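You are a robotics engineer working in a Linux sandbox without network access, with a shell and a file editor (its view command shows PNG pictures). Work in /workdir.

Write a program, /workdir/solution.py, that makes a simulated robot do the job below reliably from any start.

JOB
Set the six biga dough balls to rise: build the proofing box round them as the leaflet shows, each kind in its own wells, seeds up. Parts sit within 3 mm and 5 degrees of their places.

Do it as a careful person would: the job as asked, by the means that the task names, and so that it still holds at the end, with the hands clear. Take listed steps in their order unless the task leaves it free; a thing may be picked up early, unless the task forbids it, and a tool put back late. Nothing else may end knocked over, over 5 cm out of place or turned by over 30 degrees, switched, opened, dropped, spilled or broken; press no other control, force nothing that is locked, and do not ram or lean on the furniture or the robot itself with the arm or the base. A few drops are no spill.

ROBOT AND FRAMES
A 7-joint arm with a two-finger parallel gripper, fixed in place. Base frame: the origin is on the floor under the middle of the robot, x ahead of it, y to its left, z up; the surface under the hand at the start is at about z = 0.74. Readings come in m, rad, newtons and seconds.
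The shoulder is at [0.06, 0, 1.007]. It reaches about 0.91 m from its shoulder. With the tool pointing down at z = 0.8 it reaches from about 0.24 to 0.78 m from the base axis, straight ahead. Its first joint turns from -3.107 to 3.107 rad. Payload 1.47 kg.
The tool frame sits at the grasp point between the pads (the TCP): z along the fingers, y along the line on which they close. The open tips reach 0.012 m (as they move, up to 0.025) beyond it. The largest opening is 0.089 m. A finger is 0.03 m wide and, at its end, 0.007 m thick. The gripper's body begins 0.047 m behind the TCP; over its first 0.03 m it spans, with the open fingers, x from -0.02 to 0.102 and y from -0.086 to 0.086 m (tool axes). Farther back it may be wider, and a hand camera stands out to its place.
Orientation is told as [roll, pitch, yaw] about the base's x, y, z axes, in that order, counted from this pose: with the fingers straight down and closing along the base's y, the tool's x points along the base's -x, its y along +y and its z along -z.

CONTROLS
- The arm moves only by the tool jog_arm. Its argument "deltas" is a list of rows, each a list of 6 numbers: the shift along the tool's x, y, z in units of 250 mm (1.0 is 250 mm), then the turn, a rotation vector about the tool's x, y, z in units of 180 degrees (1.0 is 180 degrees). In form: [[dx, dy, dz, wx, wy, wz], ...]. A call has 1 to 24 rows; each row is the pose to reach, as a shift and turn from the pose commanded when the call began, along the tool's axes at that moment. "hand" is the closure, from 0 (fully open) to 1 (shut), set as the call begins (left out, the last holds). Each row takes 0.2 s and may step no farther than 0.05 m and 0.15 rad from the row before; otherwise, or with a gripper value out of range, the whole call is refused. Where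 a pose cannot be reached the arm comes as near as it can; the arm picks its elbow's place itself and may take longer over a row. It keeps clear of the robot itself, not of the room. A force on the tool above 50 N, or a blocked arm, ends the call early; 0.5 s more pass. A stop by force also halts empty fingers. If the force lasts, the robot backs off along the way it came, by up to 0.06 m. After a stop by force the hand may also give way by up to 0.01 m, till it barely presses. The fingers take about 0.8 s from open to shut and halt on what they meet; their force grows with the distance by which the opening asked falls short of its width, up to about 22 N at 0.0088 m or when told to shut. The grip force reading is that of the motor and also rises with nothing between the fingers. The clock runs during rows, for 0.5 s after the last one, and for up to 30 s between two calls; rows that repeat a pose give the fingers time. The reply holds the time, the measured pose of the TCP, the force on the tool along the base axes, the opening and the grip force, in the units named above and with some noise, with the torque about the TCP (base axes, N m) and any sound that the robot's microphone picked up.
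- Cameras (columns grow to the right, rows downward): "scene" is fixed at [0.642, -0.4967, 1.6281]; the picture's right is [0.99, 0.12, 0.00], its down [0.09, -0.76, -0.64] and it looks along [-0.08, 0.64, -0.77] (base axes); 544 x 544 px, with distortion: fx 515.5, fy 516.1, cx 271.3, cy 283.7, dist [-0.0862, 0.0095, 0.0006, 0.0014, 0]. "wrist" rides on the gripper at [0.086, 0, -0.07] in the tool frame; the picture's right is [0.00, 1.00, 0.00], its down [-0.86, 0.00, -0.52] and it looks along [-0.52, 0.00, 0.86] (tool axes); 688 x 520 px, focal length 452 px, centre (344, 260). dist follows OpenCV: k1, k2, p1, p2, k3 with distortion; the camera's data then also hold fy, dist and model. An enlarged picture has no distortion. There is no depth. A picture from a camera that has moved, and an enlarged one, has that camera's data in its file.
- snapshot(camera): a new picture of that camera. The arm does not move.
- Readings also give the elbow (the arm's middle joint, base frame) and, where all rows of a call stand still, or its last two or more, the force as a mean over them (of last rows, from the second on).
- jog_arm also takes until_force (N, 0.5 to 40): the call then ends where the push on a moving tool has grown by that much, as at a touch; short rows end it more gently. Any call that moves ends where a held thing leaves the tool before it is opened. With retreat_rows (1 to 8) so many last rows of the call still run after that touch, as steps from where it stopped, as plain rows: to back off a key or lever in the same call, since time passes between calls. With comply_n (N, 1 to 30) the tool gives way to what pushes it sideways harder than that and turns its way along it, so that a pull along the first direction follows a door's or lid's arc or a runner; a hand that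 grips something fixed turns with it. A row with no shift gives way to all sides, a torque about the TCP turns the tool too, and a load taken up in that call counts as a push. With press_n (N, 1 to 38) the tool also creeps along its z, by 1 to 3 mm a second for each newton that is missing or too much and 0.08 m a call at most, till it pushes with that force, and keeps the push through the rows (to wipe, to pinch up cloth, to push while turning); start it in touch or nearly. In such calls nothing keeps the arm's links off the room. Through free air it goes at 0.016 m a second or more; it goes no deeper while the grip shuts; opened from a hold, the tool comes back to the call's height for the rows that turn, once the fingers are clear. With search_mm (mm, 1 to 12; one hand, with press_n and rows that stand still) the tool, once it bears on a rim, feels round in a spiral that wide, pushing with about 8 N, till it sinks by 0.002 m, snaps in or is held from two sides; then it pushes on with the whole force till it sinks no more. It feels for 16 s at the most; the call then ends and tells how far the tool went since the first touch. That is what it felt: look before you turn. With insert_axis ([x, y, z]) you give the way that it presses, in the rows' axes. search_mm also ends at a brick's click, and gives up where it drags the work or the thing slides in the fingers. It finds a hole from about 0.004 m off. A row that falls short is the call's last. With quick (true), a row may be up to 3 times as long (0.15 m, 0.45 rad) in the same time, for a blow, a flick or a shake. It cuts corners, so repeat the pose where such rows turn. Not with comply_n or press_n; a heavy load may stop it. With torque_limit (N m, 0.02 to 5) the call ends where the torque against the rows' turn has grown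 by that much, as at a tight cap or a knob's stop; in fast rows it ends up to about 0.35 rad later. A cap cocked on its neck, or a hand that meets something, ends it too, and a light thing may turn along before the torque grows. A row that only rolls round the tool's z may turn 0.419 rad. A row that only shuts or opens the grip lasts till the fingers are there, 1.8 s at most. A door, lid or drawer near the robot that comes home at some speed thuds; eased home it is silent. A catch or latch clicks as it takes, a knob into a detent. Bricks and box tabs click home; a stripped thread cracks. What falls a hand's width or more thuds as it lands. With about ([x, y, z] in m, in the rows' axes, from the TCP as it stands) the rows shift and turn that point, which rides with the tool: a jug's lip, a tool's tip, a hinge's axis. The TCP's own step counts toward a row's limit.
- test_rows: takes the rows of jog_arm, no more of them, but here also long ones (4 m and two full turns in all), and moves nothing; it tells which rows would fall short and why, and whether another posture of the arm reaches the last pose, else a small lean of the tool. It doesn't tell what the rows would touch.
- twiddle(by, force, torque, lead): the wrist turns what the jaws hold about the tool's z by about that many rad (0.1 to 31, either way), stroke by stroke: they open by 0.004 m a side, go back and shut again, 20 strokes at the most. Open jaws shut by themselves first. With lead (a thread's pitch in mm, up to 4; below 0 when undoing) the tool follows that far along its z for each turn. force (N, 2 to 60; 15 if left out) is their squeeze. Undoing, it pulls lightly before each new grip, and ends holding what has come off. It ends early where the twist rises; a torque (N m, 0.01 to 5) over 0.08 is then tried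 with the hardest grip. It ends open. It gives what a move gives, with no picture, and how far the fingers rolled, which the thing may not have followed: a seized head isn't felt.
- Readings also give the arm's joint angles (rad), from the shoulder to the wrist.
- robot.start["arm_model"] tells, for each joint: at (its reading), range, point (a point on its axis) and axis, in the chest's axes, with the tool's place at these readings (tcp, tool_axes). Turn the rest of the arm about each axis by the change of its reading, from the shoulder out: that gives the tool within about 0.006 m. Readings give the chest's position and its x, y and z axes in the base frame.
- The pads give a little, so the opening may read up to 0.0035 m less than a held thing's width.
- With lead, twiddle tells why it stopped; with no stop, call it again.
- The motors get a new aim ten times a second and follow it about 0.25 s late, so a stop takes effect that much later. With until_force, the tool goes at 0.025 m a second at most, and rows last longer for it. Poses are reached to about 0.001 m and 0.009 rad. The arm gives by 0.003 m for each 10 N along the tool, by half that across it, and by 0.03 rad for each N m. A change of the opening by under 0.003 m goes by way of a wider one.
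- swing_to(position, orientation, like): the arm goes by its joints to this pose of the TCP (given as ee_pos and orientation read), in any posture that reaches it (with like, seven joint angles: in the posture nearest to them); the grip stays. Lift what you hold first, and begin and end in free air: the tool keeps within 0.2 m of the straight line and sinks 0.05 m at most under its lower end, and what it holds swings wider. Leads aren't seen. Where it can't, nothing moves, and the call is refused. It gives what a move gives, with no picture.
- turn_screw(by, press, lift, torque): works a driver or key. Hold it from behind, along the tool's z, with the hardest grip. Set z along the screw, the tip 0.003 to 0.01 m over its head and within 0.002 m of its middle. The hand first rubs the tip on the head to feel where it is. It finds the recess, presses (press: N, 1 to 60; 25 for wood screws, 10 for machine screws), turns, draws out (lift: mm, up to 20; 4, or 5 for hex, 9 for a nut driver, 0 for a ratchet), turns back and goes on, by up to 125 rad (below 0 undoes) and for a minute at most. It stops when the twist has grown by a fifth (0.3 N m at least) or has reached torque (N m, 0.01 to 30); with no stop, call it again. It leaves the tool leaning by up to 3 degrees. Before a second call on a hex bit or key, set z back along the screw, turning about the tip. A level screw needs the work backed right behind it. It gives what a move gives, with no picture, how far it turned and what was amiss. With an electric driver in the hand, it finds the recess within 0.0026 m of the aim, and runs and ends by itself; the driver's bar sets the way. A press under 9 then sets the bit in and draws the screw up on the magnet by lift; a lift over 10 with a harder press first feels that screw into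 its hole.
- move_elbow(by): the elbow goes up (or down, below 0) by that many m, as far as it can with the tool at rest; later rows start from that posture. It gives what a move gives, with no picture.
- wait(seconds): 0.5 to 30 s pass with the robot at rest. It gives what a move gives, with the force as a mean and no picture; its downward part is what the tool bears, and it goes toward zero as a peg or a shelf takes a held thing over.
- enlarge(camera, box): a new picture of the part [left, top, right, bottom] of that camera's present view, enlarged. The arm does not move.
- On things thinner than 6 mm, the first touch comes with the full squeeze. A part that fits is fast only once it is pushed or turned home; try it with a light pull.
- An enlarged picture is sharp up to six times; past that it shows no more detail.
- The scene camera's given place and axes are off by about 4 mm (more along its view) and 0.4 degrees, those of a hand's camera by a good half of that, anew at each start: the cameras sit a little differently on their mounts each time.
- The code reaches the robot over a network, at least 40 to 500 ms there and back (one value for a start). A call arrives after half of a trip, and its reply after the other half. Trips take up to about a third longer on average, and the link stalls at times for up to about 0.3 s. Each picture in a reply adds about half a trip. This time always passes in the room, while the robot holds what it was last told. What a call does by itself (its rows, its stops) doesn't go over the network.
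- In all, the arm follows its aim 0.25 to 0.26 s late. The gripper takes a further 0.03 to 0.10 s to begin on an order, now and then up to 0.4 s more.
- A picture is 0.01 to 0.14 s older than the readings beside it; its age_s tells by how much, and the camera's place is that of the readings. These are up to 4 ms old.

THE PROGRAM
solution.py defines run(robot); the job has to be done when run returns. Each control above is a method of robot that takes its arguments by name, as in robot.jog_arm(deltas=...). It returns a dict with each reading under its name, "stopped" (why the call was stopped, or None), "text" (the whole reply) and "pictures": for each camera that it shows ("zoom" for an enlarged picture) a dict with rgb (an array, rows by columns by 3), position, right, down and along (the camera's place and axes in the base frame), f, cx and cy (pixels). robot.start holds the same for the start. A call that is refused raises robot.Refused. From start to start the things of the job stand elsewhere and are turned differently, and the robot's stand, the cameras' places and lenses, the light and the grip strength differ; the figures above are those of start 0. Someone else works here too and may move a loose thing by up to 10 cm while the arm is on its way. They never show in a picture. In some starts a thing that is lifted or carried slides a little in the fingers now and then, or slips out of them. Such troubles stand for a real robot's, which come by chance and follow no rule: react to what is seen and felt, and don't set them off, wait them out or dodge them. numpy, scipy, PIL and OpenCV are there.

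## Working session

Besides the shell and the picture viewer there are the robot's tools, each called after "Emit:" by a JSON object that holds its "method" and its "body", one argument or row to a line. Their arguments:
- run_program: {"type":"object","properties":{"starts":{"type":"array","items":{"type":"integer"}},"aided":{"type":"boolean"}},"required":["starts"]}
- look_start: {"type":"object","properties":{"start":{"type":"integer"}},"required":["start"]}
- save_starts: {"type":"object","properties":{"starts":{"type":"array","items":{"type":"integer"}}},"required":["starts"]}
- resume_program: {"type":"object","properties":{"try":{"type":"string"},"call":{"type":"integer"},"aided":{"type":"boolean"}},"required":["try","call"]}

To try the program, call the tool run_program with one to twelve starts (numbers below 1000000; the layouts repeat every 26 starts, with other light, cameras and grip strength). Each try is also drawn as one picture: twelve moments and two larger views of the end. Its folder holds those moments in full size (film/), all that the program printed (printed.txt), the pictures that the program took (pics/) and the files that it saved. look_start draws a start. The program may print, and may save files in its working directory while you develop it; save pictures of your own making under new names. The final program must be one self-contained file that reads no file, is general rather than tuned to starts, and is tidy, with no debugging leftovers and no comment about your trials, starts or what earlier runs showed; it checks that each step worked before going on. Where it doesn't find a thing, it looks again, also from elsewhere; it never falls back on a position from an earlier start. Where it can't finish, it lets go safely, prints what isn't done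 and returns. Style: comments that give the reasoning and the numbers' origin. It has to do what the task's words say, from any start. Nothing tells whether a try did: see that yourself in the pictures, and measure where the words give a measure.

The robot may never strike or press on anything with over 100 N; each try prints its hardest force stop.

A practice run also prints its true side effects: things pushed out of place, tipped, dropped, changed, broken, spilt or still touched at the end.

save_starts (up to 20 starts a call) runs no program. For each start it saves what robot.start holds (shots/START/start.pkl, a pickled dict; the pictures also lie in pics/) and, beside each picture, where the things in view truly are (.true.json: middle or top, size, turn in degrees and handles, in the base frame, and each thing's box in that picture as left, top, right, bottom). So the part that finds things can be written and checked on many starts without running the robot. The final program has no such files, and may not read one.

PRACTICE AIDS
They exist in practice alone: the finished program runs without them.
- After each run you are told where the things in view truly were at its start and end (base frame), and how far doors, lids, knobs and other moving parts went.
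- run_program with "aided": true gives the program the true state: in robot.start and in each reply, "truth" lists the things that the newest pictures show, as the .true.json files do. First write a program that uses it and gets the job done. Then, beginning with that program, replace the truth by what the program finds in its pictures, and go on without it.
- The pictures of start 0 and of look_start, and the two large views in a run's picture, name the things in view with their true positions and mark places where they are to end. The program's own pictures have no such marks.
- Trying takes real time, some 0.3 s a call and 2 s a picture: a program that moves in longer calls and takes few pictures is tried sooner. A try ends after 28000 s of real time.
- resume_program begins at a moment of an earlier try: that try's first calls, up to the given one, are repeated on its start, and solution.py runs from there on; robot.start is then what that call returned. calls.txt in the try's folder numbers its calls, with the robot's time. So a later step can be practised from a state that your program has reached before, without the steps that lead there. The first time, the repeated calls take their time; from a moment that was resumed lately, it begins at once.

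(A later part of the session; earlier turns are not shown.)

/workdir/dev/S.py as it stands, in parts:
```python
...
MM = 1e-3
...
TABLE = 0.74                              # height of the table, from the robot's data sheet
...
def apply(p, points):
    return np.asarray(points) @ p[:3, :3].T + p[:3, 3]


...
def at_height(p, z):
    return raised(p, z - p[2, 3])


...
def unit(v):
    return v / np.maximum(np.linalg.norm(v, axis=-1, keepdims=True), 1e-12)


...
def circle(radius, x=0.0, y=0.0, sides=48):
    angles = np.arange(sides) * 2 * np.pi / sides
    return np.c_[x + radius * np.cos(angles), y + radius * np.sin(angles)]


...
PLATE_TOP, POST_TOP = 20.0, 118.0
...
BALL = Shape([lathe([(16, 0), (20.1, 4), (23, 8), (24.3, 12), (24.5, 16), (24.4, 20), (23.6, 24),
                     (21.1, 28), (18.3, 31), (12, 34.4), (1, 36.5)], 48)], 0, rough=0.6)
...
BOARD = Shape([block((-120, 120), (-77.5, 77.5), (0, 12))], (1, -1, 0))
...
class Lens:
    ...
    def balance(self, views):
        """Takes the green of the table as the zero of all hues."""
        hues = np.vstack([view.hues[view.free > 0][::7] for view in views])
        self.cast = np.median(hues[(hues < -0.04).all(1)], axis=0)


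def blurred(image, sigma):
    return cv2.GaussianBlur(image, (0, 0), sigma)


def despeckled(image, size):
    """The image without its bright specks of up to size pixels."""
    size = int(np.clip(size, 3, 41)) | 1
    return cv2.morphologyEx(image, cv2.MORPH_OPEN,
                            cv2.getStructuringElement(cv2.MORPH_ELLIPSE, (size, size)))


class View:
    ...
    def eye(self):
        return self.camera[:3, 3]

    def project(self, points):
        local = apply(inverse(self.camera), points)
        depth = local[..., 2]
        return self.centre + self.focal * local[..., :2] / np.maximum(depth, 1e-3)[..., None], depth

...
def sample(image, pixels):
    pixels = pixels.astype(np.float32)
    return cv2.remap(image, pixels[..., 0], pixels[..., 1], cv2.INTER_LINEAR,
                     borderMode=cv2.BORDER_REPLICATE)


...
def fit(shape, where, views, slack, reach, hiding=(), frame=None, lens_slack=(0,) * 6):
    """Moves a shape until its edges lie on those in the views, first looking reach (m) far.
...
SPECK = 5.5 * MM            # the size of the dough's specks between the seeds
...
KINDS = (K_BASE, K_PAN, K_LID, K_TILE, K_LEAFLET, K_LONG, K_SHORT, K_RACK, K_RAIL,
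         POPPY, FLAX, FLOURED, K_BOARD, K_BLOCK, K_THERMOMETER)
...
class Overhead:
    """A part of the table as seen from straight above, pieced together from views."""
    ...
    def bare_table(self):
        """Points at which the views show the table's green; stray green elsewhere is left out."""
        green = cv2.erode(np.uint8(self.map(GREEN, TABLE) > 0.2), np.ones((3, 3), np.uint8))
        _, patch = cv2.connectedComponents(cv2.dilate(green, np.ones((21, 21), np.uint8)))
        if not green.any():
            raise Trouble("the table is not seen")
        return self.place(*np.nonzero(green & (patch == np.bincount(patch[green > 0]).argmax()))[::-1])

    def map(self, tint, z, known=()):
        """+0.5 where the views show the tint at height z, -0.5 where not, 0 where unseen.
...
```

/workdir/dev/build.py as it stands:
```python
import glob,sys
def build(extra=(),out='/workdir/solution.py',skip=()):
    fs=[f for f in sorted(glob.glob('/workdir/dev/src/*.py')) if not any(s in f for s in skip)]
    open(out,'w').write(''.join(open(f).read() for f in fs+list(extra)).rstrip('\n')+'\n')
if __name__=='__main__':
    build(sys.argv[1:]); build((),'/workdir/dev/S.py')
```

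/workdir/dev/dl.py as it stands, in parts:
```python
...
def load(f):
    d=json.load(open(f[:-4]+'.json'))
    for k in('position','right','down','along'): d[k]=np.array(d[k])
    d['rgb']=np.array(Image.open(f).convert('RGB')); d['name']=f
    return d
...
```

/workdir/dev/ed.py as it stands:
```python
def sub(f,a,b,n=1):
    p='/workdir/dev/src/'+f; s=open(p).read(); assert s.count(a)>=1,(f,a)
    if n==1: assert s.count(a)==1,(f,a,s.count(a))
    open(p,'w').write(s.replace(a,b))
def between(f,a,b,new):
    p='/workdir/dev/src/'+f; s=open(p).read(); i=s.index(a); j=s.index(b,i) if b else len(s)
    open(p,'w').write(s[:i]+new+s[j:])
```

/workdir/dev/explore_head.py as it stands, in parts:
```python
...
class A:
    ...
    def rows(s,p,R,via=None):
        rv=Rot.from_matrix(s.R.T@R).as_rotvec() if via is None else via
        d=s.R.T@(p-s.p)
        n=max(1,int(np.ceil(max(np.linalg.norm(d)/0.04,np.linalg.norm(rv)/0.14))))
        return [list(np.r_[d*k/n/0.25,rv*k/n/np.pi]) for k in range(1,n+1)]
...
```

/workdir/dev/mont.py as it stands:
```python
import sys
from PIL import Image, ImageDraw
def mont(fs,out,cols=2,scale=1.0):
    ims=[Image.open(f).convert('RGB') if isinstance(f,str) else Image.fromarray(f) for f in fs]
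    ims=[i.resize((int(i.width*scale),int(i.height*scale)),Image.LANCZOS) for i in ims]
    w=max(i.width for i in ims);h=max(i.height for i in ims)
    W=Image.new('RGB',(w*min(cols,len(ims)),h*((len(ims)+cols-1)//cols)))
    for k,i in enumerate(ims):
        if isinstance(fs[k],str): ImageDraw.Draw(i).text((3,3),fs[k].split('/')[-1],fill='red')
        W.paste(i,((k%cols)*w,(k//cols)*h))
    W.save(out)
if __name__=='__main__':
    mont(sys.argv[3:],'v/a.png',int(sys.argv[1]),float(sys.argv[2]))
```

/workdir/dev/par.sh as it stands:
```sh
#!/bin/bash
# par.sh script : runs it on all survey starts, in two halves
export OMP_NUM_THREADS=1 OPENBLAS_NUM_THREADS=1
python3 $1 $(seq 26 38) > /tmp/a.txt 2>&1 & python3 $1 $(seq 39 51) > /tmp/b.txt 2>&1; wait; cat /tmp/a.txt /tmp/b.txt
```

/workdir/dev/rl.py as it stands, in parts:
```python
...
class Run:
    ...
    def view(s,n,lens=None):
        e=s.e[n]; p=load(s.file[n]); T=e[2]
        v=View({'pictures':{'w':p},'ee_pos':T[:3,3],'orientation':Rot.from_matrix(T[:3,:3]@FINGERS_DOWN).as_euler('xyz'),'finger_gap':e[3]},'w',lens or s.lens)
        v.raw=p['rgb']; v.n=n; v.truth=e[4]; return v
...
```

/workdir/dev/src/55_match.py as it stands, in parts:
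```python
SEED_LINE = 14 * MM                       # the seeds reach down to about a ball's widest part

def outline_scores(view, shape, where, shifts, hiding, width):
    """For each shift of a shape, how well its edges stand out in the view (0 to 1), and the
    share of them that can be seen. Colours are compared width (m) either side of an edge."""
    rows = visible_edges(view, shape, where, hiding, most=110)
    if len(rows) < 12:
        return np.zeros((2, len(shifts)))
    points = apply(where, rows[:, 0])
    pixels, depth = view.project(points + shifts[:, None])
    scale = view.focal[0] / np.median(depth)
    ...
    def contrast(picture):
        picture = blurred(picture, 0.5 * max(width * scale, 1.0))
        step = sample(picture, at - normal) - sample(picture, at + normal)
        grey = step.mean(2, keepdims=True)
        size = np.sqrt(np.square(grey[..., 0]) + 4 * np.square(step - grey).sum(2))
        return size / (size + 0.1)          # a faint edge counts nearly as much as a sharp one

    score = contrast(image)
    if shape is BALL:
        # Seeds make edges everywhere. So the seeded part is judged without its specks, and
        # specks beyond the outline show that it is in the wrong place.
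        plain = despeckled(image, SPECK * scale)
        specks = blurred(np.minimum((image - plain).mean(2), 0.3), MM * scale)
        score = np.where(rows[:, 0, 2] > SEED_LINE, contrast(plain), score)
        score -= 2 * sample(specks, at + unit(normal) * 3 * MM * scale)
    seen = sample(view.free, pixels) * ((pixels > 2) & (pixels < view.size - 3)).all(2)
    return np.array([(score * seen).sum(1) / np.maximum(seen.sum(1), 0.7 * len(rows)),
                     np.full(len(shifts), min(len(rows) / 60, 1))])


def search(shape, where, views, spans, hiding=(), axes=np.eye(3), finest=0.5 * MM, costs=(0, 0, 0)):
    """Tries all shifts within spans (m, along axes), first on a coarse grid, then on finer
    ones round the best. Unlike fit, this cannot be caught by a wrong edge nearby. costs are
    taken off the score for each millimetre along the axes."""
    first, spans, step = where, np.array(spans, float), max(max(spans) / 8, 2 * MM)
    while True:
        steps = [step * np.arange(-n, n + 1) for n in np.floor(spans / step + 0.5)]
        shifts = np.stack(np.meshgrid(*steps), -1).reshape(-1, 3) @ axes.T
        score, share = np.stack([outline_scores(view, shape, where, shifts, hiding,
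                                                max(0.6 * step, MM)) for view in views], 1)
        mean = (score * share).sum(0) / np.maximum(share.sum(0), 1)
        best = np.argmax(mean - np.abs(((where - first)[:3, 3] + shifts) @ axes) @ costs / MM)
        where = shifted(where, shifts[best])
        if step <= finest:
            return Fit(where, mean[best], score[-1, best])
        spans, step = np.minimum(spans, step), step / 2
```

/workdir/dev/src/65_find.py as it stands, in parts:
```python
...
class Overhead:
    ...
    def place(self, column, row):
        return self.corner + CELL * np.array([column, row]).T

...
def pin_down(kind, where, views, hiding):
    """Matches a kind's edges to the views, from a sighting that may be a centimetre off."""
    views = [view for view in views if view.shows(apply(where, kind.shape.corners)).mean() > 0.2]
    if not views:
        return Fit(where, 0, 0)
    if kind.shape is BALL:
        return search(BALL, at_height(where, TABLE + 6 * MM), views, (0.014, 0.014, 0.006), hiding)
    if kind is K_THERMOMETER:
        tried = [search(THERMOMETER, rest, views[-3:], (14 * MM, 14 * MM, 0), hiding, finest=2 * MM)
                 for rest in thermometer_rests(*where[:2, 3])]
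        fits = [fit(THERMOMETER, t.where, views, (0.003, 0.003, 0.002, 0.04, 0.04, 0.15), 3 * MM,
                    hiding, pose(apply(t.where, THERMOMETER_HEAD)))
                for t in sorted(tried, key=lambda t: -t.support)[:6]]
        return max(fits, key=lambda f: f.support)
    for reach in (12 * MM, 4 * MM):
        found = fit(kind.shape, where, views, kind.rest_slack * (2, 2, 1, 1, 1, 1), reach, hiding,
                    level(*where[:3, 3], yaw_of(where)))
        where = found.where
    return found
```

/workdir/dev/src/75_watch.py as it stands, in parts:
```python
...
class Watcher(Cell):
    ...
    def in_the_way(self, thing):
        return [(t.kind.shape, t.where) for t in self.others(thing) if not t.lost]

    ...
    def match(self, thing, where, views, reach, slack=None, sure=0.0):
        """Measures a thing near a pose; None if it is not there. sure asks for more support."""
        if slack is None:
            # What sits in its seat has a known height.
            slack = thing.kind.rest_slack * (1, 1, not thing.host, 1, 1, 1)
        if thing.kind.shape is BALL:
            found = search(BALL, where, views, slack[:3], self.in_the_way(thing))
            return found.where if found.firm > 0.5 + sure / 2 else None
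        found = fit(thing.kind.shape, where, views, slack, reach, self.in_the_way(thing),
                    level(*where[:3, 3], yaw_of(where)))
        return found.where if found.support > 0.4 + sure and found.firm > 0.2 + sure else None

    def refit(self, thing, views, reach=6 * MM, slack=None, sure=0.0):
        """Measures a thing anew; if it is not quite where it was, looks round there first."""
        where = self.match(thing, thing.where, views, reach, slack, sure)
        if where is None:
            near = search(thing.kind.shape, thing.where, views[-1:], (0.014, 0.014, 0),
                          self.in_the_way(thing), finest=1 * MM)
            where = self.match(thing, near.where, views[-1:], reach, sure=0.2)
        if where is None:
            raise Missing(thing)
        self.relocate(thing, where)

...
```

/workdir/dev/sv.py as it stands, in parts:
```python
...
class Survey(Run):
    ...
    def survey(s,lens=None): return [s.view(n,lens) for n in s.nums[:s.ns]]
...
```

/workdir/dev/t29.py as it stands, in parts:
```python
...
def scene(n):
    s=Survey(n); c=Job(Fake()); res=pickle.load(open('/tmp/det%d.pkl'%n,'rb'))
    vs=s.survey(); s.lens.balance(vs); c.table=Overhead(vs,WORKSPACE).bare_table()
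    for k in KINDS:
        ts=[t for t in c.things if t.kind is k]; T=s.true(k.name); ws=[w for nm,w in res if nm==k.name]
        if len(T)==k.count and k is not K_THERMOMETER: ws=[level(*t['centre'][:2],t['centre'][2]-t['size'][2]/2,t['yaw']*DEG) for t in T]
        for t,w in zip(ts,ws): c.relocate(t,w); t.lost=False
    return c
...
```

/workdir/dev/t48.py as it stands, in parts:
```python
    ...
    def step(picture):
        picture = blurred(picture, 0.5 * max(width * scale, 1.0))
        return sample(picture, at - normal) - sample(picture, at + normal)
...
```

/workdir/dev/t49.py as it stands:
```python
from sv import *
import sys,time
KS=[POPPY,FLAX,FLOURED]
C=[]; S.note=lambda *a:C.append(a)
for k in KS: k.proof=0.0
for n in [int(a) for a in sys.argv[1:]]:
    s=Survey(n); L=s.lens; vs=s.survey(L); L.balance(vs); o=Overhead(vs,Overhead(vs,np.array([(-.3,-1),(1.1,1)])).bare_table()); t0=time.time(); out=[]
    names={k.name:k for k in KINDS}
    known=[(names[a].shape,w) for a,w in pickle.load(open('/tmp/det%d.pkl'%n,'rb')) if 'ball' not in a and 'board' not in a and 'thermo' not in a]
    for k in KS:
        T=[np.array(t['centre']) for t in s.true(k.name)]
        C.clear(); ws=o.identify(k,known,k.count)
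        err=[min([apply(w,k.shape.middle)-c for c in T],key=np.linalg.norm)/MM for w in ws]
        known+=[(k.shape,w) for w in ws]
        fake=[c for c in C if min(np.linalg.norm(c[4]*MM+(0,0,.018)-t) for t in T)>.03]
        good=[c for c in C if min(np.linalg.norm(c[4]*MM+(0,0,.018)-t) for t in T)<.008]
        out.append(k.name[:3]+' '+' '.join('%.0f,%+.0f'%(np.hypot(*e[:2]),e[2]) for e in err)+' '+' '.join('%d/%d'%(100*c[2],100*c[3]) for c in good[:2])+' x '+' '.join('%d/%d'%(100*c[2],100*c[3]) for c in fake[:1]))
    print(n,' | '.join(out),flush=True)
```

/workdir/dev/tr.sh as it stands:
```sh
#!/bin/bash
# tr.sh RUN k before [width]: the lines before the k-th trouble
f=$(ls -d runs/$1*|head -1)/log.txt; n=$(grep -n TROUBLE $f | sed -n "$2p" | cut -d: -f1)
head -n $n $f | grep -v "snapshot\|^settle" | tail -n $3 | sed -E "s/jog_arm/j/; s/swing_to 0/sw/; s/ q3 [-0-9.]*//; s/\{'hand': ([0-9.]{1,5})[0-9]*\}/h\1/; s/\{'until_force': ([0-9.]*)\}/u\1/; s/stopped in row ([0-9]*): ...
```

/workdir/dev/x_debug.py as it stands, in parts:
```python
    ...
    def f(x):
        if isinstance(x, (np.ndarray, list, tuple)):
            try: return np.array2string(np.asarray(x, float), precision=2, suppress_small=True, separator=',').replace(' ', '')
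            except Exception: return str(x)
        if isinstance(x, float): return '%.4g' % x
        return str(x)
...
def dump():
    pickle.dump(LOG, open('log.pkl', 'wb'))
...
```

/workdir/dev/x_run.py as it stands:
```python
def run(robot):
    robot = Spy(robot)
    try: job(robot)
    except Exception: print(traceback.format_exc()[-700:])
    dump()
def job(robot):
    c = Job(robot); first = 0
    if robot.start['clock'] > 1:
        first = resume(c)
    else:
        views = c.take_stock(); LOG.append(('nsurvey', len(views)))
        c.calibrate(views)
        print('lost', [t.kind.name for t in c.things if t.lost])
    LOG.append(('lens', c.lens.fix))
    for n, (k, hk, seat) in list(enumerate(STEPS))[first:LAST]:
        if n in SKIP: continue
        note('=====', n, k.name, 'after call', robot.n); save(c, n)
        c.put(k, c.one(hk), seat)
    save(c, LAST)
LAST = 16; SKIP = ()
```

```bash
cd /workdir/dev; PYTHONPATH=. python3 /tmp/e1.py; cd ..; python3 dev/build.py dev/x_debug.py dev/x_run.py; time dev/par.sh dev/t49.py
```

```text
26 pop 2,-2 1,-1 69/65 70/38 x 27/7 | fla 2,+5 1,+3 76/59 74/54 x 27/7 | flo 2,+1 2,+1 72/66 76/56 x 56/22
27 pop 1,-2 1,+3 70/61 68/32 x 18/3 | fla 1,+1 1,+3 72/67 76/40 x 18/3 | flo 1,+0 3,+0 81/72 79/52 x 56/27
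28 pop 1,+0 1,+3 61/37 59/37 x 21/6 | fla 1,-1 1,+0 61/58 60/43 x 21/6 | flo 2,+2 1,+1 84/70 60/43 x 59/24
29 pop 1,+0 2,+1 73/70 71/39 x 21/23 | fla 1,+1 3,+1 83/46 62/42 x 19/1 | flo 1,-0 1,+1 78/79 75/80 x 54/23
30 pop 1,-0 2,+2 73/54 77/44 x 19/2 | fla 1,+3 1,+0 82/67 84/42 x 19/2 | flo 1,+1 1,+1 78/78 69/75 x 54/23
31 pop 2,+2 2,-4 48/39 46/29 x 18/2 | fla 1,+0 2,+2 54/57 46/32 x 18/2 | flo 1,+2 1,+2 83/67 78/59 x 58/24
32 pop 2,-1 4,-5 75/43 77/30 x 19/0 | fla 2,+0 1,+2 77/68 80/38 x 19/0 | flo 1,+2 1,+1 85/75 64/65 x 54/32
33 pop 1,-2 2,-1 73/53 75/35 x 28/10 | fla 1,+2 1,+1 77/77 71/63 x 28/10 | flo 1,+1 1,+0 75/72 55/41 x 59/28
34 pop 2,-0 1,+0 71/61 68/42 x 36/21 | fla 2,+2 0,+2 78/57 72/45 x 23/11 | flo 2,+1 2,-0 80/80 64/55 x 56/24
35 pop 1,+0 2,-2 78/64 78/37 x 19/3 | fla 2,-2 1,+3 76/53 85/46 x 19/3 | flo 1,+1 0,-1 83/72 60/58 x 57/25
36 pop 0,-0 1,-3 71/68 76/38 x 19/3 | fla 0,+0 0,+1 79/42 83/39 x 19/3 | flo 1,+2 1,+1 82/67 59/65 x 54/28
37 pop 3,+1 1,-3 73/52 75/39 x 19/1 | fla 1,+2 2,+2 73/66 77/42 x 19/1 | flo 1,+1 1,-0 58/71 53/45 x 56/23
38 pop 3,+6 0,-0 69/64 75/45 x 19/6 | fla 0,+2 2,+1 78/39 73/38 x 19/6 | flo 2,+2 1,+0 80/76 67/57 x 58/26
39 pop 3,-1 1,+2 69/48 79/38 x 23/5 | fla 1,+0 1,-1 77/68 76/68 x 23/5 | flo 1,-0 3,+1 75/52 46/47 x 56/29
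40 pop 1,-0 1,-2 82/52 79/43 x 35/21 | fla 1,+1 1,+1 80/71 80/66 x 19/9 | flo 1,+1 436,+4 82/82 40/34 x 57/27
41 pop 3,-4 3,+3 71/43 75/35 x 14/6 | fla 1,+1 1,+1 77/71 80/68 x 14/6 | flo 1,-0 1,-1 81/80 50/51 x 57/22
42 pop 2,-1 1,-2 62/61 65/58 x 18/0 | fla 3,+6 2,+1 58/70 69/40 x 18/0 | flo 4,+6 1,-0 78/81 57/43 x 56/28
43 pop 1,-1 1,-0 70/55 73/52 x 19/5 | fla 1,-0 1,-1 71/68 83/45 x 19/5 | flo 1,+0 1,-0 75/79 49/41 x 56/25
44 pop 0,-1 2,-1 70/62 74/39 x 22/11 | fla 1,-1 2,-0 74/60 78/57 x 22/11 | flo 2,-2 0,+0 37/52 42/49 x 56/22
45 pop 1,-1 2,-2 61/59 70/51 x 17/5 | fla 1,-1 2,+0 66/56 72/45 x 17/5 | flo 2,-2 627,-9 78/64 39/29 x 59/28
46 pop 1,-1 1,-2 72/71 74/46 x 21/13 | fla 1,+2 4,+0 67/61 47/43 x 21/13 | flo 1,+0 432,+7 47/70 x 56/22
47 pop 1,-1 3,-1 74/55 69/36 x 19/4 | fla 2,-0 3,+6 73/68 66/40 x 19/16 | flo 1,+1 5,-0 73/78 50/48 x 55/26
48 pop 1,-1 1,-1 74/67 80/48 x 30/19 | fla 1,+1 3,-0 79/73 56/52 x 19/1 | flo 1,+1 577,-6 72/63 x 54/21
49 pop 2,-3 1,+2 81/48 81/46 x 19/0 | fla 1,+3 0,+1 73/68 76/47 x 19/0 | flo 0,+1 1,+2 83/78 62/52 x 54/26
50 pop 0,+0 2,-2 74/45 74/33 x 24/21 | fla 0,+3 1,+2 78/60 77/60 x 24/21 | flo 1,+2 1,+2 81/82 63/53 x 58/27
51 pop 1,-3 2,-2 67/73 74/49 x 23/21 | fla 2,+0 1,-0 74/73 77/50 x 23/21 | flo 1,+0 3,+0 76/79 79/62 x 42/17
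real	2m0.039s
user	3m50.337s
sys	0m1.573s
```

```bash
cd /workdir; cat dev/inh.py; python3 dev/inh.py 026_start53 025_start52 025_start58 025_start53 2>&1 | cut -c1-220 | head -70
```

```text
from rl import *
import sys
# in-hand poses through a run: position of the part's grip point and pitch, per picture
for run in sys.argv[1:]:
    r=Run(run); last=None; out=[]
    for e in r.V:
        fs=[f for f in r.fits if f[4]==[e[1]] and np.linalg.norm(f[7][:3,3]-e[2][:3,3])<.03 and np.allclose(f[7][:3,:3],e[2][:3,:3],atol=1e-6) and f[1]!='BALL']
        if not fs: continue
        f=max(fs,key=lambda f:f[6]); ih=inverse(e[2])@f[3]; g=inverse(e[2])@fs[0][2]
        P=pose((0,0,tip_depth(e[3])-.007)); d=inverse(P)@ih@inverse(g)@P
        print(run,e[1],f[1],'gap %.1f'%(e[3]/MM),d[:3,3]/MM,turn_vector(d)/MM,'%.2f'%f[6],len(fs))
026_start53 38 TILE gap 53.9 [-0.43  1.04  0.41] [ 0.16 -1.18  2.86] 1.00 1
026_start53 40 TILE gap 53.9 [-0.28  0.17 -0.27] [-2.44 -3.14 -0.5 ] 1.00 1
026_start53 43 TILE gap 53.9 [ 0.1  -0.23 -0.01] [-0.47  3.65 -0.09] 1.00 1
026_start53 64 RAIL gap 14.0 [0.26 1.18 0.78] [ 0.21 11.37  0.75] 0.82 5
026_start53 67 RAIL gap 14.0 [-0.77 -1.12  1.43] [ 1.18  0.18 -0.07] 0.90 1
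026_start53 70 RAIL gap 14.0 [ 0.07 -0.25 -0.92] [ 0.84 -7.4  -0.28] 1.00 1
026_start53 91 RAIL gap 14.1 [-0.09  0.61  0.97] [-0.64  8.72 -1.13] 1.00 1
026_start53 95 RAIL gap 14.1 [-0.32 -1.03  0.5 ] [  0.75 -18.79   1.53] 0.99 1
026_start53 98 RAIL gap 14.1 [-0.28 -0.06 -0.5 ] [-0.15 10.15 -0.64] 1.00 1
026_start53 119 PAN gap 3.3 [-0.81  1.82  0.23] [-14.48   5.72   0.8 ] 0.87 1
026_start53 123 PAN gap 3.3 [-0.09  0.2  -0.99] [-10.51  -6.63   0.79] 0.75 1
026_start53 126 PAN gap 3.3 [-0.37  0.07  0.34] [ 1.28  1.81 -1.13] 0.74 1
025_start52 61 TILE gap 54.0 [0.32 0.33 0.16] [-1.25  2.51 -1.53] 1.00 1
025_start52 63 TILE gap 54.0 [-0.11  0.21  0.71] [-0.21 -2.41  0.36] 1.00 1
025_start52 66 TILE gap 54.0 [-0.12 -0.21 -0.62] [-0.02  2.46  0.73] 1.00 1
025_start52 86 RAIL gap 13.8 [-0.12  0.1   0.28] [ 3.11  6.97 -2.  ] 1.00 1
025_start52 88 RAIL gap 13.8 [-0.07 -0.28  0.81] [ 1.77 -3.91 -1.28] 1.00 1
025_start52 91 RAIL gap 13.8 [0.02 0.08 0.15] [1.49 7.05 0.47] 1.00 1
025_start52 111 RAIL gap 14.0 [-0.04 -0.48  0.73] [3.23 5.19 0.35] 1.00 1
025_start52 113 RAIL gap 14.0 [-0.32 -0.11  0.62] [ 0.43 -3.38  1.01] 1.00 1
025_start52 116 RAIL gap 14.0 [0.15 0.2  0.01] [0.77 7.66 1.25] 1.00 1
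025_start52 135 PAN gap 3.1 [ 0.   -1.07 -0.76] [25.78 -3.44  1.67] 0.72 5
025_start52 138 PAN gap 3.1 [-0.27 -0.7   2.01] [12.62  3.19 -0.47] 0.73 5
025_start52 141 PAN gap 3.1 [ 0.07  0.87 -0.3 ] [ 2.97 -2.09  1.14] 0.70 13
025_start58 34 TILE gap 53.7 [-0.54  0.63 -0.03] [ 0.44 -2.03  4.97] 1.00 1
025_start58 36 TILE gap 53.7 [-0.01 -0.3  -0.11] [1.14 1.04 0.39] 1.00 1
025_start58 39 TILE gap 53.7 [ 0.17  0.33 -0.08] [-0.6  -0.39 -0.31] 1.00 1
025_start58 59 RAIL gap 14.2 [-0.42  0.42 -0.25] [-0.49  2.11  0.07] 1.00 1
025_start58 62 RAIL gap 14.2 [ 0.51 -0.14  1.02] [-0.69 -5.37 -1.65] 1.00 1
025_start58 65 RAIL gap 14.2 [-0.3   0.07  0.4 ] [-0.2  14.13 -0.98] 1.00 1
025_start58 86 RAIL gap 14.4 [0.17 0.38 0.09] [-1.01  2.47  1.78] 1.00 1
025_start58 88 RAIL gap 14.4 [-0.09  0.05  0.88] [-0.04 -7.61  1.44] 1.00 1
025_start58 91 RAIL gap 14.4 [-0.28 -0.35  0.03] [ 1.14  6.77 -0.67] 1.00 1
025_start58 111 PAN gap 3.0 [-0.07 -1.05 -0.87] [25.89 -0.64  1.52] 0.77 5
025_start58 114 PAN gap 3.0 [-0.47  0.29  0.51] [-1.96  0.16 -1.86] 0.80 5
025_start58 117 PAN gap 3.0 [ 0.13 -0.25  0.12] [-0.14  0.59 -0.99] 0.84 5
025_start53 38 TILE gap 53.9 [-0.08  1.04  0.32] [-1.1  -2.22 -4.17] 1.00 1
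025_start53 40 TILE gap 53.9 [-0.08  0.22 -0.21] [-1.38 -4.06 -1.56] 1.00 1
025_start53 43 TILE gap 53.9 [0.29 0.31 0.11] [-0.91  5.01 -0.29] 1.00 1
025_start53 65 RAIL gap 13.8 [-0.64  1.19  2.22] [-0.88 36.91  0.75] 0.93 5
025_start53 68 RAIL gap 13.8 [-0.08  0.19  0.43] [ -0.64 -23.41  -0.01] 1.00 1
025_start53 71 RAIL gap 13.8 [ 0.33 -0.07 -0.54] [ 0.61  2.99 -1.59] 1.00 1
025_start53 89 RAIL gap 14.0 [-0.44  0.47  0.82] [-0.4   7.1   1.65] 1.00 1
025_start53 92 RAIL gap 14.0 [-0.27 -1.11  0.77] [  1.16 -19.17  -0.28] 1.00 1
025_start53 95 RAIL gap 14.0 [ 0.07  0.04 -0.38] [-0.59 12.24  1.4 ] 1.00 1
025_start53 114 PAN gap 3.1 [-0.04  0.55 -0.51] [-18.59   4.22  -0.39] 0.86 1
025_start53 118 PAN gap 3.1 [-0.78  0.57 -1.01] [-11.41  -6.82  -0.76] 0.75 5
025_start53 121 PAN gap 3.1 [0.21 0.1  0.11] [ 1.1   0.71 -0.36] 0.74 5
```

```bash
cd /workdir; cat dev/sv.py | head -40; cat > dev/t50.py <<'EOF'
from sv import *
import sys
ims=[]
for n in range(26,52):
    s=Survey(n); L=s.lens; vs=s.survey(L); L.balance(vs); o=Overhead(vs,np.array([(-.5,-1.1),(1.2,1.1)])); tb=o.bare_table()
    I=np.full((330,260,3),255,np.uint8); f=lambda p:np.int32(np.c_[(p[:,0]+.35)*150,(1.1-p[:,1])*150])
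    for q in f(tb[::5]): I[np.clip(q[1],0,329),np.clip(q[0],0,259)]=(150,220,150)
    H=ConvexHull(tb); cv2.polylines(I,[f(tb[H.vertices])],True,(0,0,0))
    names={k.name:k for k in KINDS}
    for a,w in pickle.load(open('/tmp/det%d.pkl'%n,'rb')):
        cv2.polylines(I,[cv2.convexHull(f(apply(w,names[a].shape.corners)))],True,(255,0,0) if names[a].grips else (0,0,255))
    c=f(np.array([[.06,0]]))[0]; cv2.circle(I,tuple(map(int,c)),3,(0,0,0),-1); cv2.circle(I,tuple(map(int,c)),int(.75*150),(200,200,200))
    cv2.putText(I,str(n),(3,14),0,.5,(0,0,0)); ims.append(I); pickle.dump(tb,open('/tmp/tb%d.pkl'%n,'wb'))
mont(ims,'v/a.png',7,1)
EOF
python3 dev/t50.py
```

```text
from rl import *
STARTS=list(range(26,52))
class Survey(Run):
    def __init__(s,n):
        super().__init__(glob.glob('runs/01[678]_start%d'%n)[0]); s.n=n
        g=lambda k:[e for e in s.log if e[0]==k]
        s.ns=g('nsurvey')[0][1]; s.truth=g('truth')[0][1]; s.hover=[(e[1],e[2]) for e in g('hover')]
        s.state=g('state')[0][1]; s.nums=[e[1] for e in s.V]
    def survey(s,lens=None): return [s.view(n,lens) for n in s.nums[:s.ns]]
    def calib(s,lens=None): return [s.view(n,lens) for n in s.nums[s.ns:s.ns+5]]
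    def true(s,name): return [t for t in s.truth if name in t['name']]
def crop(v,P,mm,size=160):
    px,d=v.project(np.array(P)); r=mm*MM*v.focal[0]/d
    M=np.array([[2*r/size,0,px[0]-r],[0,2*r/size,px[1]-r]])
    return cv2.warpAffine(v.raw,M,(size,size),flags=cv2.INTER_CUBIC|cv2.WARP_INVERSE_MAP)
```

View /workdir/v/a.png

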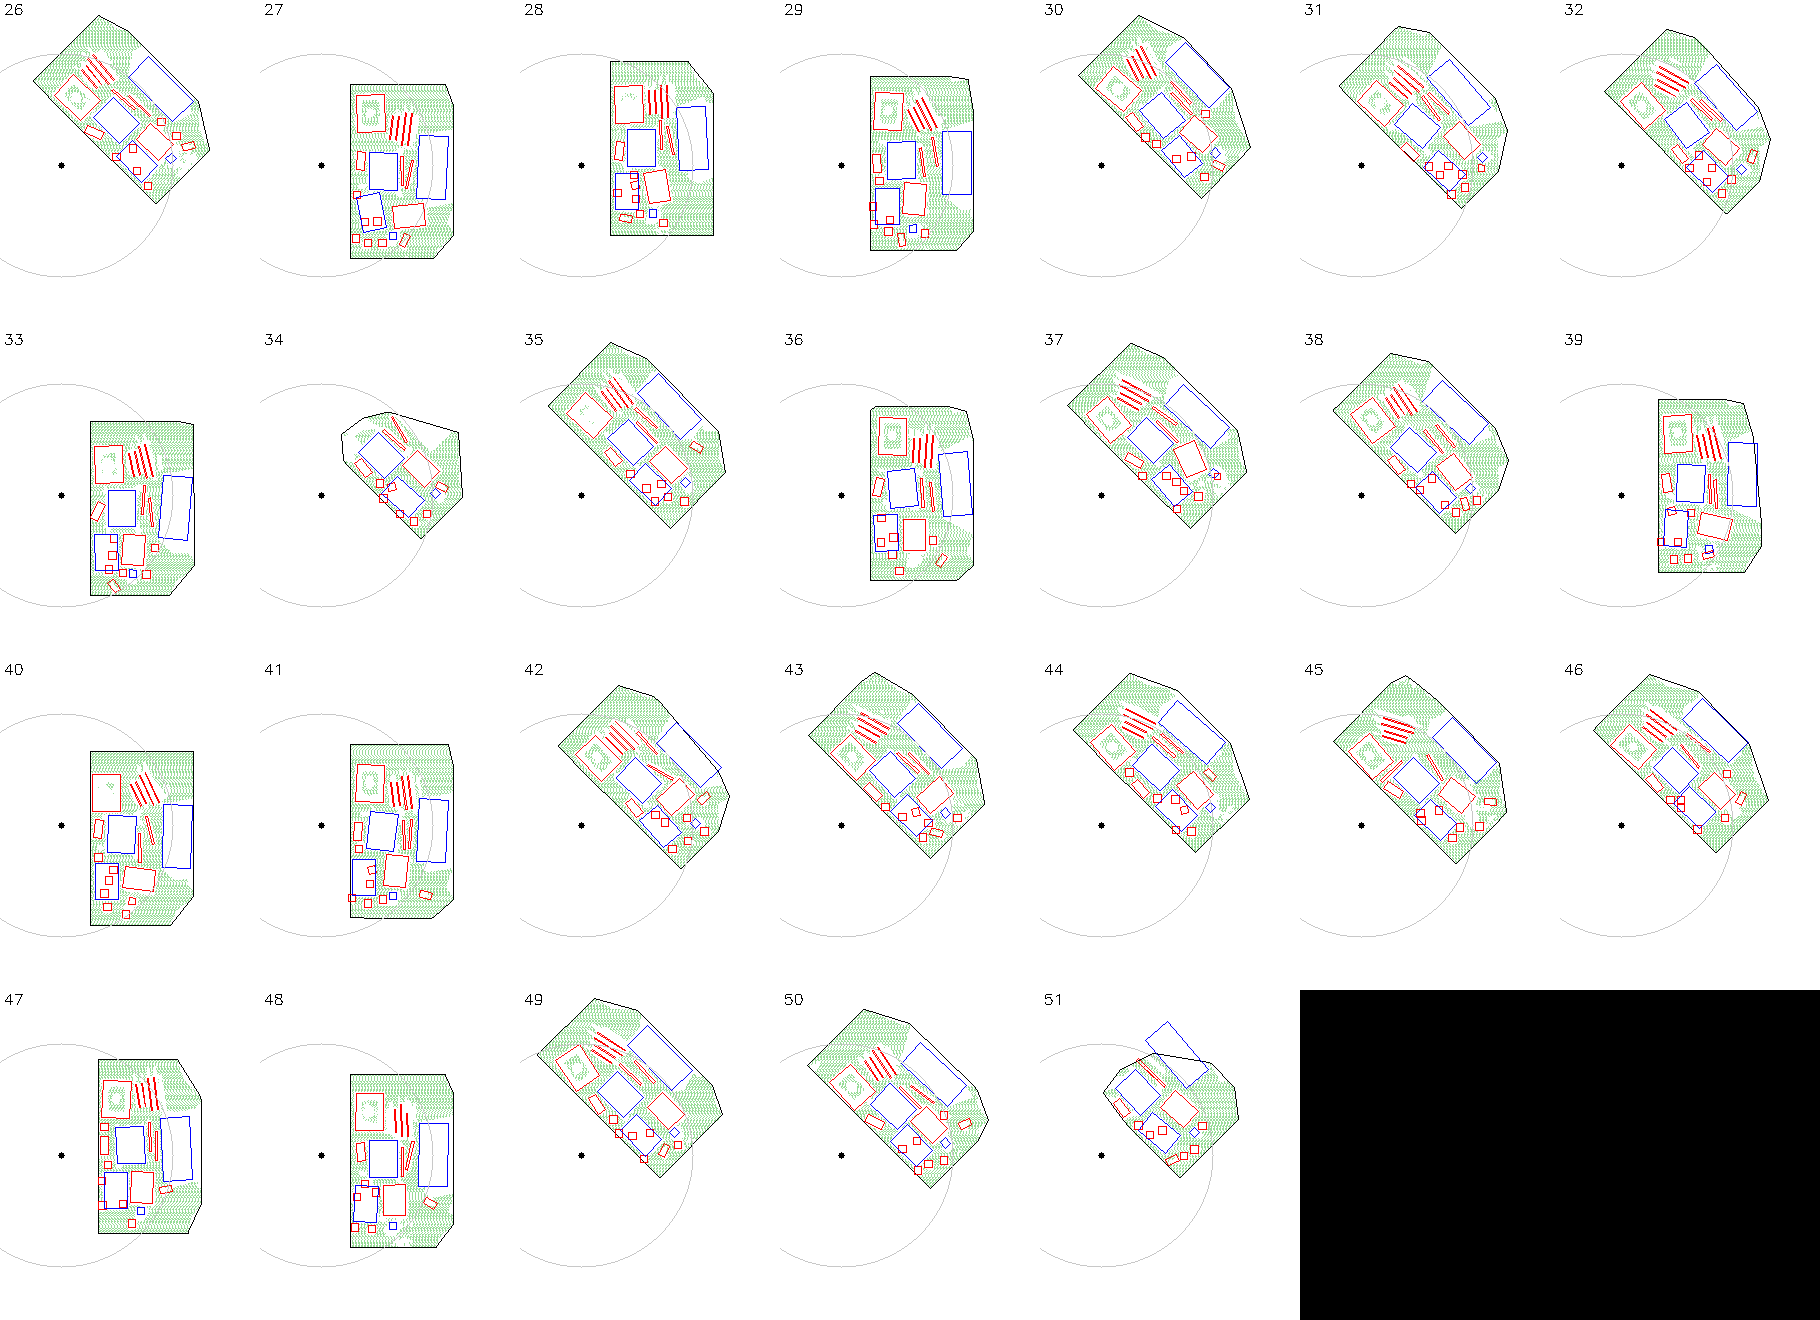

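```bash
cd /workdir; python3 - <<'EOF'
import sys; sys.path.insert(0,'dev')
from dl import *
import glob,numpy as np
from PIL import Image,ImageDraw
ims=[]
for n in range(26):
    f=sorted(glob.glob('shots/%d/pics/*scene.png'%n))[0]; I=Image.open(f).convert('RGB').resize((260,260)); ImageDraw.Draw(I).text((3,3),str(n+26),fill='red'); ims.append(np.array(I))
mont(ims,'v/a.png',7,1)
EOF
grep -B3 -m2 "TROUBLE a swing" runs/026_start57/log.txt | cut -c1-170
```

```text
#242 526.5 swing_to 0  [18.2,490.1,1067.9] F [0.4,0.6,0.4] [-0.01,0.02,0.02] gap 89.0/0N q3 0.05 
#243 snapshot {'camera': 'wrist'}
#244 529.1 swing_to 0  [0.7,539.7,1067.8] F [-0.1,-1.4,-3.] [0.11,-0.01,-0.06] gap 89.0/0N q3 -0.01 the force on the tool passed its limit at 58 N (the readings are from 
TROUBLE a swing ended early (the force on the tool passed its limit at 58 N (the readings are from after the stop); the commanded pose is now the measured one)
#245 531.4 swing_to 0  [17.9,490.4,1068.3] F [0.2,0.5,-0.9] [-0.01,0.02,-0.02] gap 89.0/0N q3 0.05 
#246 snapshot {'camera': 'wrist'}
#247 533.7 swing_to 0  [-8.5,518.7,1069.] F [1.3,-2.2,-0.6] [0.18,0.07,0.11] gap 89.0/0N q3 -0.00 the force on the tool passed its limit at 50 N (the readings are from 
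TROUBLE a swing ended early (the force on the tool passed its limit at 50 N (the readings are from after the stop); the commanded pose is now the measured one)
```

View /workdir/v/a.png

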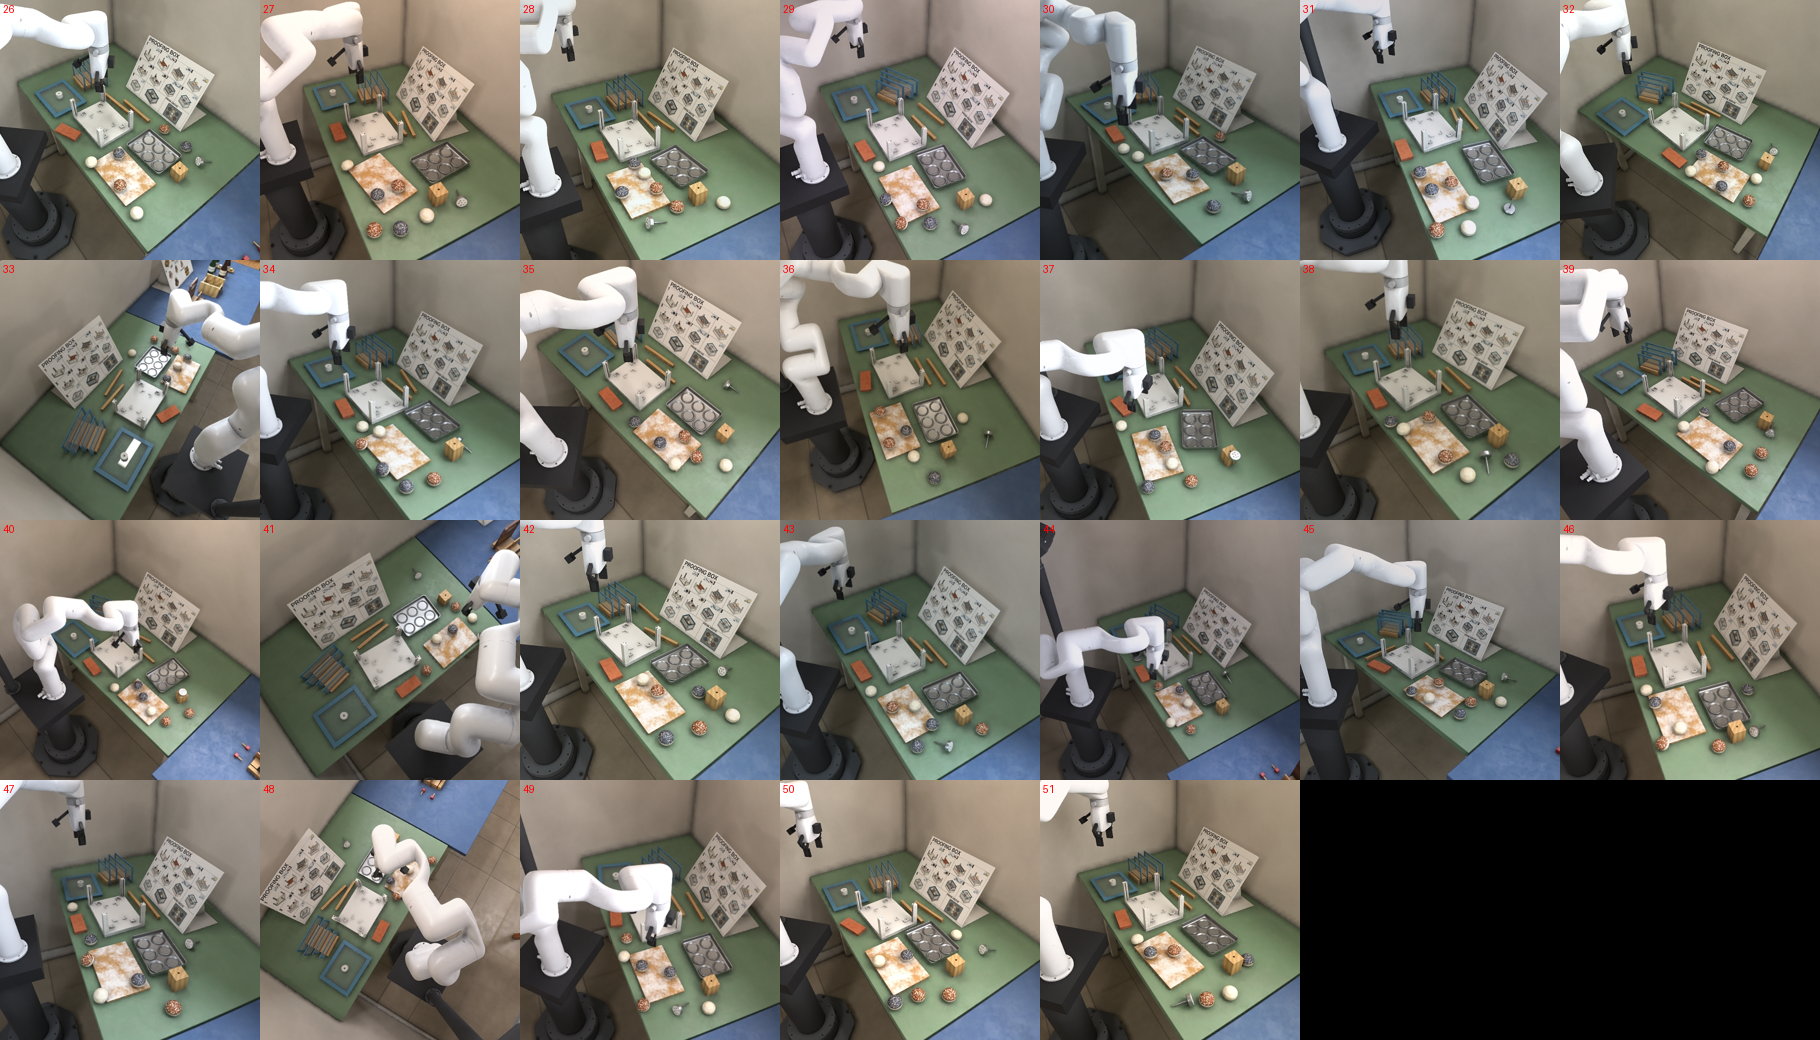

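```bash
cd /workdir/dev; cat > /tmp/e1.py <<'EOF'
from ed import *
sub('55_match.py','def outline_scores(view, shape, where, shifts, hiding, width):','def outline_scores(view, shape, where, shifts, hiding, width, by_hue):')
between('55_match.py','    if shape is BALL:\n','    seen = sample','''    if shape is BALL:
        # Seeds make edges everywhere, so the seeded part is judged without its specks.
        plain = despeckled(view.log[part], SPECK * scale)
        score = np.where(rows[:, 0, 2] > SEED_LINE, contrast(plain), score)
        if by_hue:
            free, span = view.free[part] > 0, np.abs(shifts).max()
            middle = view.project(apply(where, BALL.middle))[0] - low
            radius = np.hypot(*(np.indices(free.shape)[::-1] - middle[:, None, None])) / scale
            share = ball_share(view.hues[part], free & (radius < max(20 * MM - span, 10 * MM)),
                               free & (np.abs(radius - 33.5 * MM - span / 2) < 6.5 * MM))
            score = 0.3 * score + 0.7 * step(share)
        else:
            # Specks beyond the outline show that it is in the wrong place.
            specks = blurred(np.minimum((view.log[part] - plain).mean(2), 0.3), MM * scale)
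            score -= 2 * sample(specks, at + unit(normal) * 3 * MM * scale)
''')
between('55_match.py','def search(','    first, spans','''def search(shape, where, views, spans, hiding=(), axes=np.eye(3), finest=0.5 * MM,
           costs=(0, 0, 0), by_hue=False):
    """Tries all shifts within spans (m, along axes), first on a coarse grid, then on finer
    ones round the best. Unlike fit, this cannot be caught by a wrong edge nearby.

    costs are taken off the score for each millimetre along the axes. by_hue is for a ball
    seen from near against the pan, whose rings and gleams make edges too."""
''')
sub('55_match.py','''        score, share = np.stack([outline_scores(view, shape, where, shifts, hiding,
                                                max(0.6 * step, MM)) for view in views], 1)
''','''        score, share = np.stack([outline_scores(view, shape, where, shifts, hiding,
                                                max(0.6 * step, MM), by_hue) for view in views], 1)
''')
sub('55_match.py','''

def search(''','''

def search(''')
open('/workdir/dev/src/55_match.py','a').write('''def locate_ball(where, views, spans, hiding):
    """A ball's size tells its distance only to a few millimetres. So where it is found
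    near the height of the table or the board, it is taken to stand on that."""
    found = search(BALL, where, views, spans, hiding, by_hue=where[2, 3] > TABLE + 0.03)
    for z in (TABLE, TABLE + BOARD.box[1, 2]):
        if abs(found.where[2, 3] - z) < 4 * MM:
            return search(BALL, at_height(found.where, z), views, (4 * MM, 4 * MM, 0), hiding)
    return found


''')
sub('65_find.py','return search(BALL, at_height(where, TABLE + 6 * MM), views, (0.014, 0.014, 0.006), hiding)',
 'return locate_ball(where, views, (14 * MM, 14 * MM, 6 * MM), hiding)')
between('75_watch.py','        if thing.kind.shape is BALL:\n','        found = fit(thing','''        if thing.kind.shape is BALL:
            found = locate_ball(where, views, slack[:3], self.in_the_way(thing))
            return found.where if found.firm > needed_support(thing.kind, where) + sure / 2 else None
''')
sub('75_watch.py','''            near = search(thing.kind.shape, thing.where, views[-1:], (0.014, 0.014, 0),
                          self.in_the_way(thing), finest=1 * MM)''','''            near = search(thing.kind.shape, thing.where, views[-1:], (0.014, 0.014, 0),
                          self.in_the_way(thing), finest=1 * MM, by_hue=in_box(thing.where))''')
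sub('55_match.py','by_hue=where[2, 3] > TABLE + 0.03)','by_hue=in_box(where))')
sub('55_match.py','def locate_ball(','''def in_box(where):
    """Whether a pose lies higher than the board, and so on the box's base or above it."""
    return where[2, 3] > TABLE + (PLATE_TOP - 1.5) * MM


def locate_ball(''')
EOF
PYTHONPATH=. python3 /tmp/e1.py; cd ..; dev/tr.sh 026_start53 3 32 150; python3 dev/rl.py 026_start53 3 .6 310 312 314
```

```text
 search THERMOMETER [341.,343.,345.] d [-14.,-4.,0.] sup 0.31 0.22 at [886.82,-222.79,761.]
 search THERMOMETER [341.,343.,345.] d [-14.,-8.,0.] sup 0.32 0.31 at [902.5,-220.29,761.]
 search THERMOMETER [341.,343.,345.] d [-14.,-10.,0.] sup 0.30 0.28 at [915.96,-211.96,761.]
 search THERMOMETER [341.,343.,345.] d [-12.,-12.,0.] sup 0.28 0.27 at [928.29,-200.5,761.]
 search THERMOMETER [341.,343.,345.] d [-14.,14.,0.] sup 0.24 0.23 at [932.79,-158.82,761.]
 search THERMOMETER [341.,343.,345.] d [-14.,8.,0.] sup 0.26 0.28 at [935.,-148.,761.]
 search THERMOMETER [341.,343.,345.] d [-14.,0.,0.] sup 0.26 0.31 at [932.79,-139.18,761.]
 search THERMOMETER [341.,343.,345.] d [-12.,14.,0.] sup 0.27 0.30 at [928.29,-109.5,761.]
 search THERMOMETER [341.,343.,345.] d [-14.,12.,0.] sup 0.33 0.27 at [915.96,-98.04,761.]
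 search THERMOMETER [341.,343.,345.] d [-6.,14.,0.] sup 0.28 0.20 at [910.5,-85.71,761.]
 search THERMOMETER [341.,343.,345.] d [-14.,10.,0.] sup 0.28 0.29 at [886.82,-83.21,761.]
 search THERMOMETER [341.,343.,345.] d [-14.,2.,0.] sup 0.34 0.32 at [870.,-89.,761.]
 search THERMOMETER [341.,343.,345.] d [-14.,-4.,0.] sup 0.39 0.28 at [853.18,-97.21,761.]
 search THERMOMETER [341.,343.,345.] d [-12.,-2.,0.] sup 0.39 0.26 at [839.5,-101.71,761.]
 search THERMOMETER [341.,343.,345.] d [-14.,4.,0.] sup 0.34 0.38 at [824.04,-106.04,761.]
 search THERMOMETER [341.,343.,345.] d [-12.,-10.,0.] sup 0.32 0.20 at [815.71,-133.5,761.]
 search THERMOMETER [341.,343.,345.] d [-8.,-2.,0.] sup 0.27 0.28 at [813.21,-141.18,761.]
 search THERMOMETER [341.,343.,345.] d [-12.,-2.,0.] sup 0.27 0.28 at [872.,-158.,811.5]
 search THERMOMETER [341.,343.,345.] d [-2.,6.,0.] sup 0.25 0.20 at [882.,-150.,746.5]
 fit THERMOMETER [331.,333.,341.,343.,345.] d [1.38,0.68,0.04] [11.23,6.26,-10.41] sup 0.30 0.14 at [841.47,-100.7,761.88] -60.60
 fit THERMOMETER [331.,333.,341.,343.,345.] d [-1.34,-0.67,-0.51] [9.62,6.95,-59.92] sup 0.27 0.08 at [829.51,-122.23,742.13] -48.43
 fit THERMOMETER [331.,333.,341.,343.,345.] d [0.56,-1.23,0.67] [19.44,6.47,79.53] sup 0.32 0.21 at [848.81,-99.99,763.] -70.44
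 fit THERMOMETER [331.,333.,341.,343.,345.] d [-0.44,-0.51,1.69] [-9.11,-0.84,28.98] sup 0.30 0.06 at [871.37,-212.49,744.17] 91.66
 fit THERMOMETER [331.,333.,341.,343.,345.] d [-0.49,0.48,1.] [9.02,16.67,-7.05] sup 0.23 0.17 at [819.86,-136.06,744.09] -30.40
 fit THERMOMETER [331.,333.,341.,343.,345.] d [-0.71,0.92,-0.38] [-1.45,0.69,16.37] sup 0.24 0.21 at [868.27,-87.3,741.44] -89.06
 cand dial thermometer 0.40938184 0.4418 [392.91,244.18,755.08]
 cand dial thermometer 0.41127583 0.4077 [331.89,361.25,737.36]
 cand dial thermometer 0.36893317 0.3412 [257.92,-540.54,763.56]
 cand dial thermometer 0.44046664 0.2756 [389.15,440.47,757.23]
 cand dial thermometer 0.3284103 0.3209 [848.81,-99.99,763.]
 cand dial thermometer 0.3783089 0.2227 [300.18,280.12,740.05]
TROUBLE there is no way to take the flax seed dough ballTraceback (most recent call last):
  File "/workdir/dev/rl.py", line 26, in <module>
    r=Run(sys.argv[1]); r.show([int(a) for a in sys.argv[4:]],int(sys.argv[2]),float(sys.argv[3]))
                        ~~~~~~^^^^^^^^^^^^^^^^^^^^^^^^^^^^^^^^^^^^^^^^^^^^^^^^^^^^^^^^^^^^^^^^^^^^
  File "/workdir/dev/rl.py", line 22, in show
    I=Image.fromarray(draw(s.view(n),s.fitsof(n))); ImageDraw.Draw(I).text((3,3),'#%d'%n,fill='red'); ims.append(np.array(I))
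                           ~~~~~~^^^
  File "/workdir/dev/rl.py", line 15, in view
    e=s.e[n]; p=load(s.file[n]); T=e[2]
      ~~~^^^
KeyError: 310
```

```bash
cd /workdir; grep -E "snapshot|FOUND|LOST|TROUBLE" runs/026_start53/log.txt | awk '/#307/{f=1} f' | head -40 | cut -c1-100 | sed "s/snapshot.*//" | tr '\n' ' '; python3 dev/rl.py 026_start53 3 .6 311 313 315
```

```text
#307  TROUBLE a move ended early (stopped in row 3: the held thing left the tool; the commanded pose is no #311  #313  #315  #317  #319  #321  #323  #325  #327  #329  #331  #333  #335  LOST dial thermometer 0.3509 FOUND dial thermometer [629.74,-473.26,743.11] -115.6 72.05 #337  #339  #341  #343  #345  #347  #349  #351  LOST dial thermometer 0.3811 TROUBLE there is no way to take the flax seed dough ball #353  #355  FOUND dial thermometer [567.25,183.67,746.8] -100.5 75.26 #357  #359  #361  #363  #365  #367  #369  #371  #373  #375  
```

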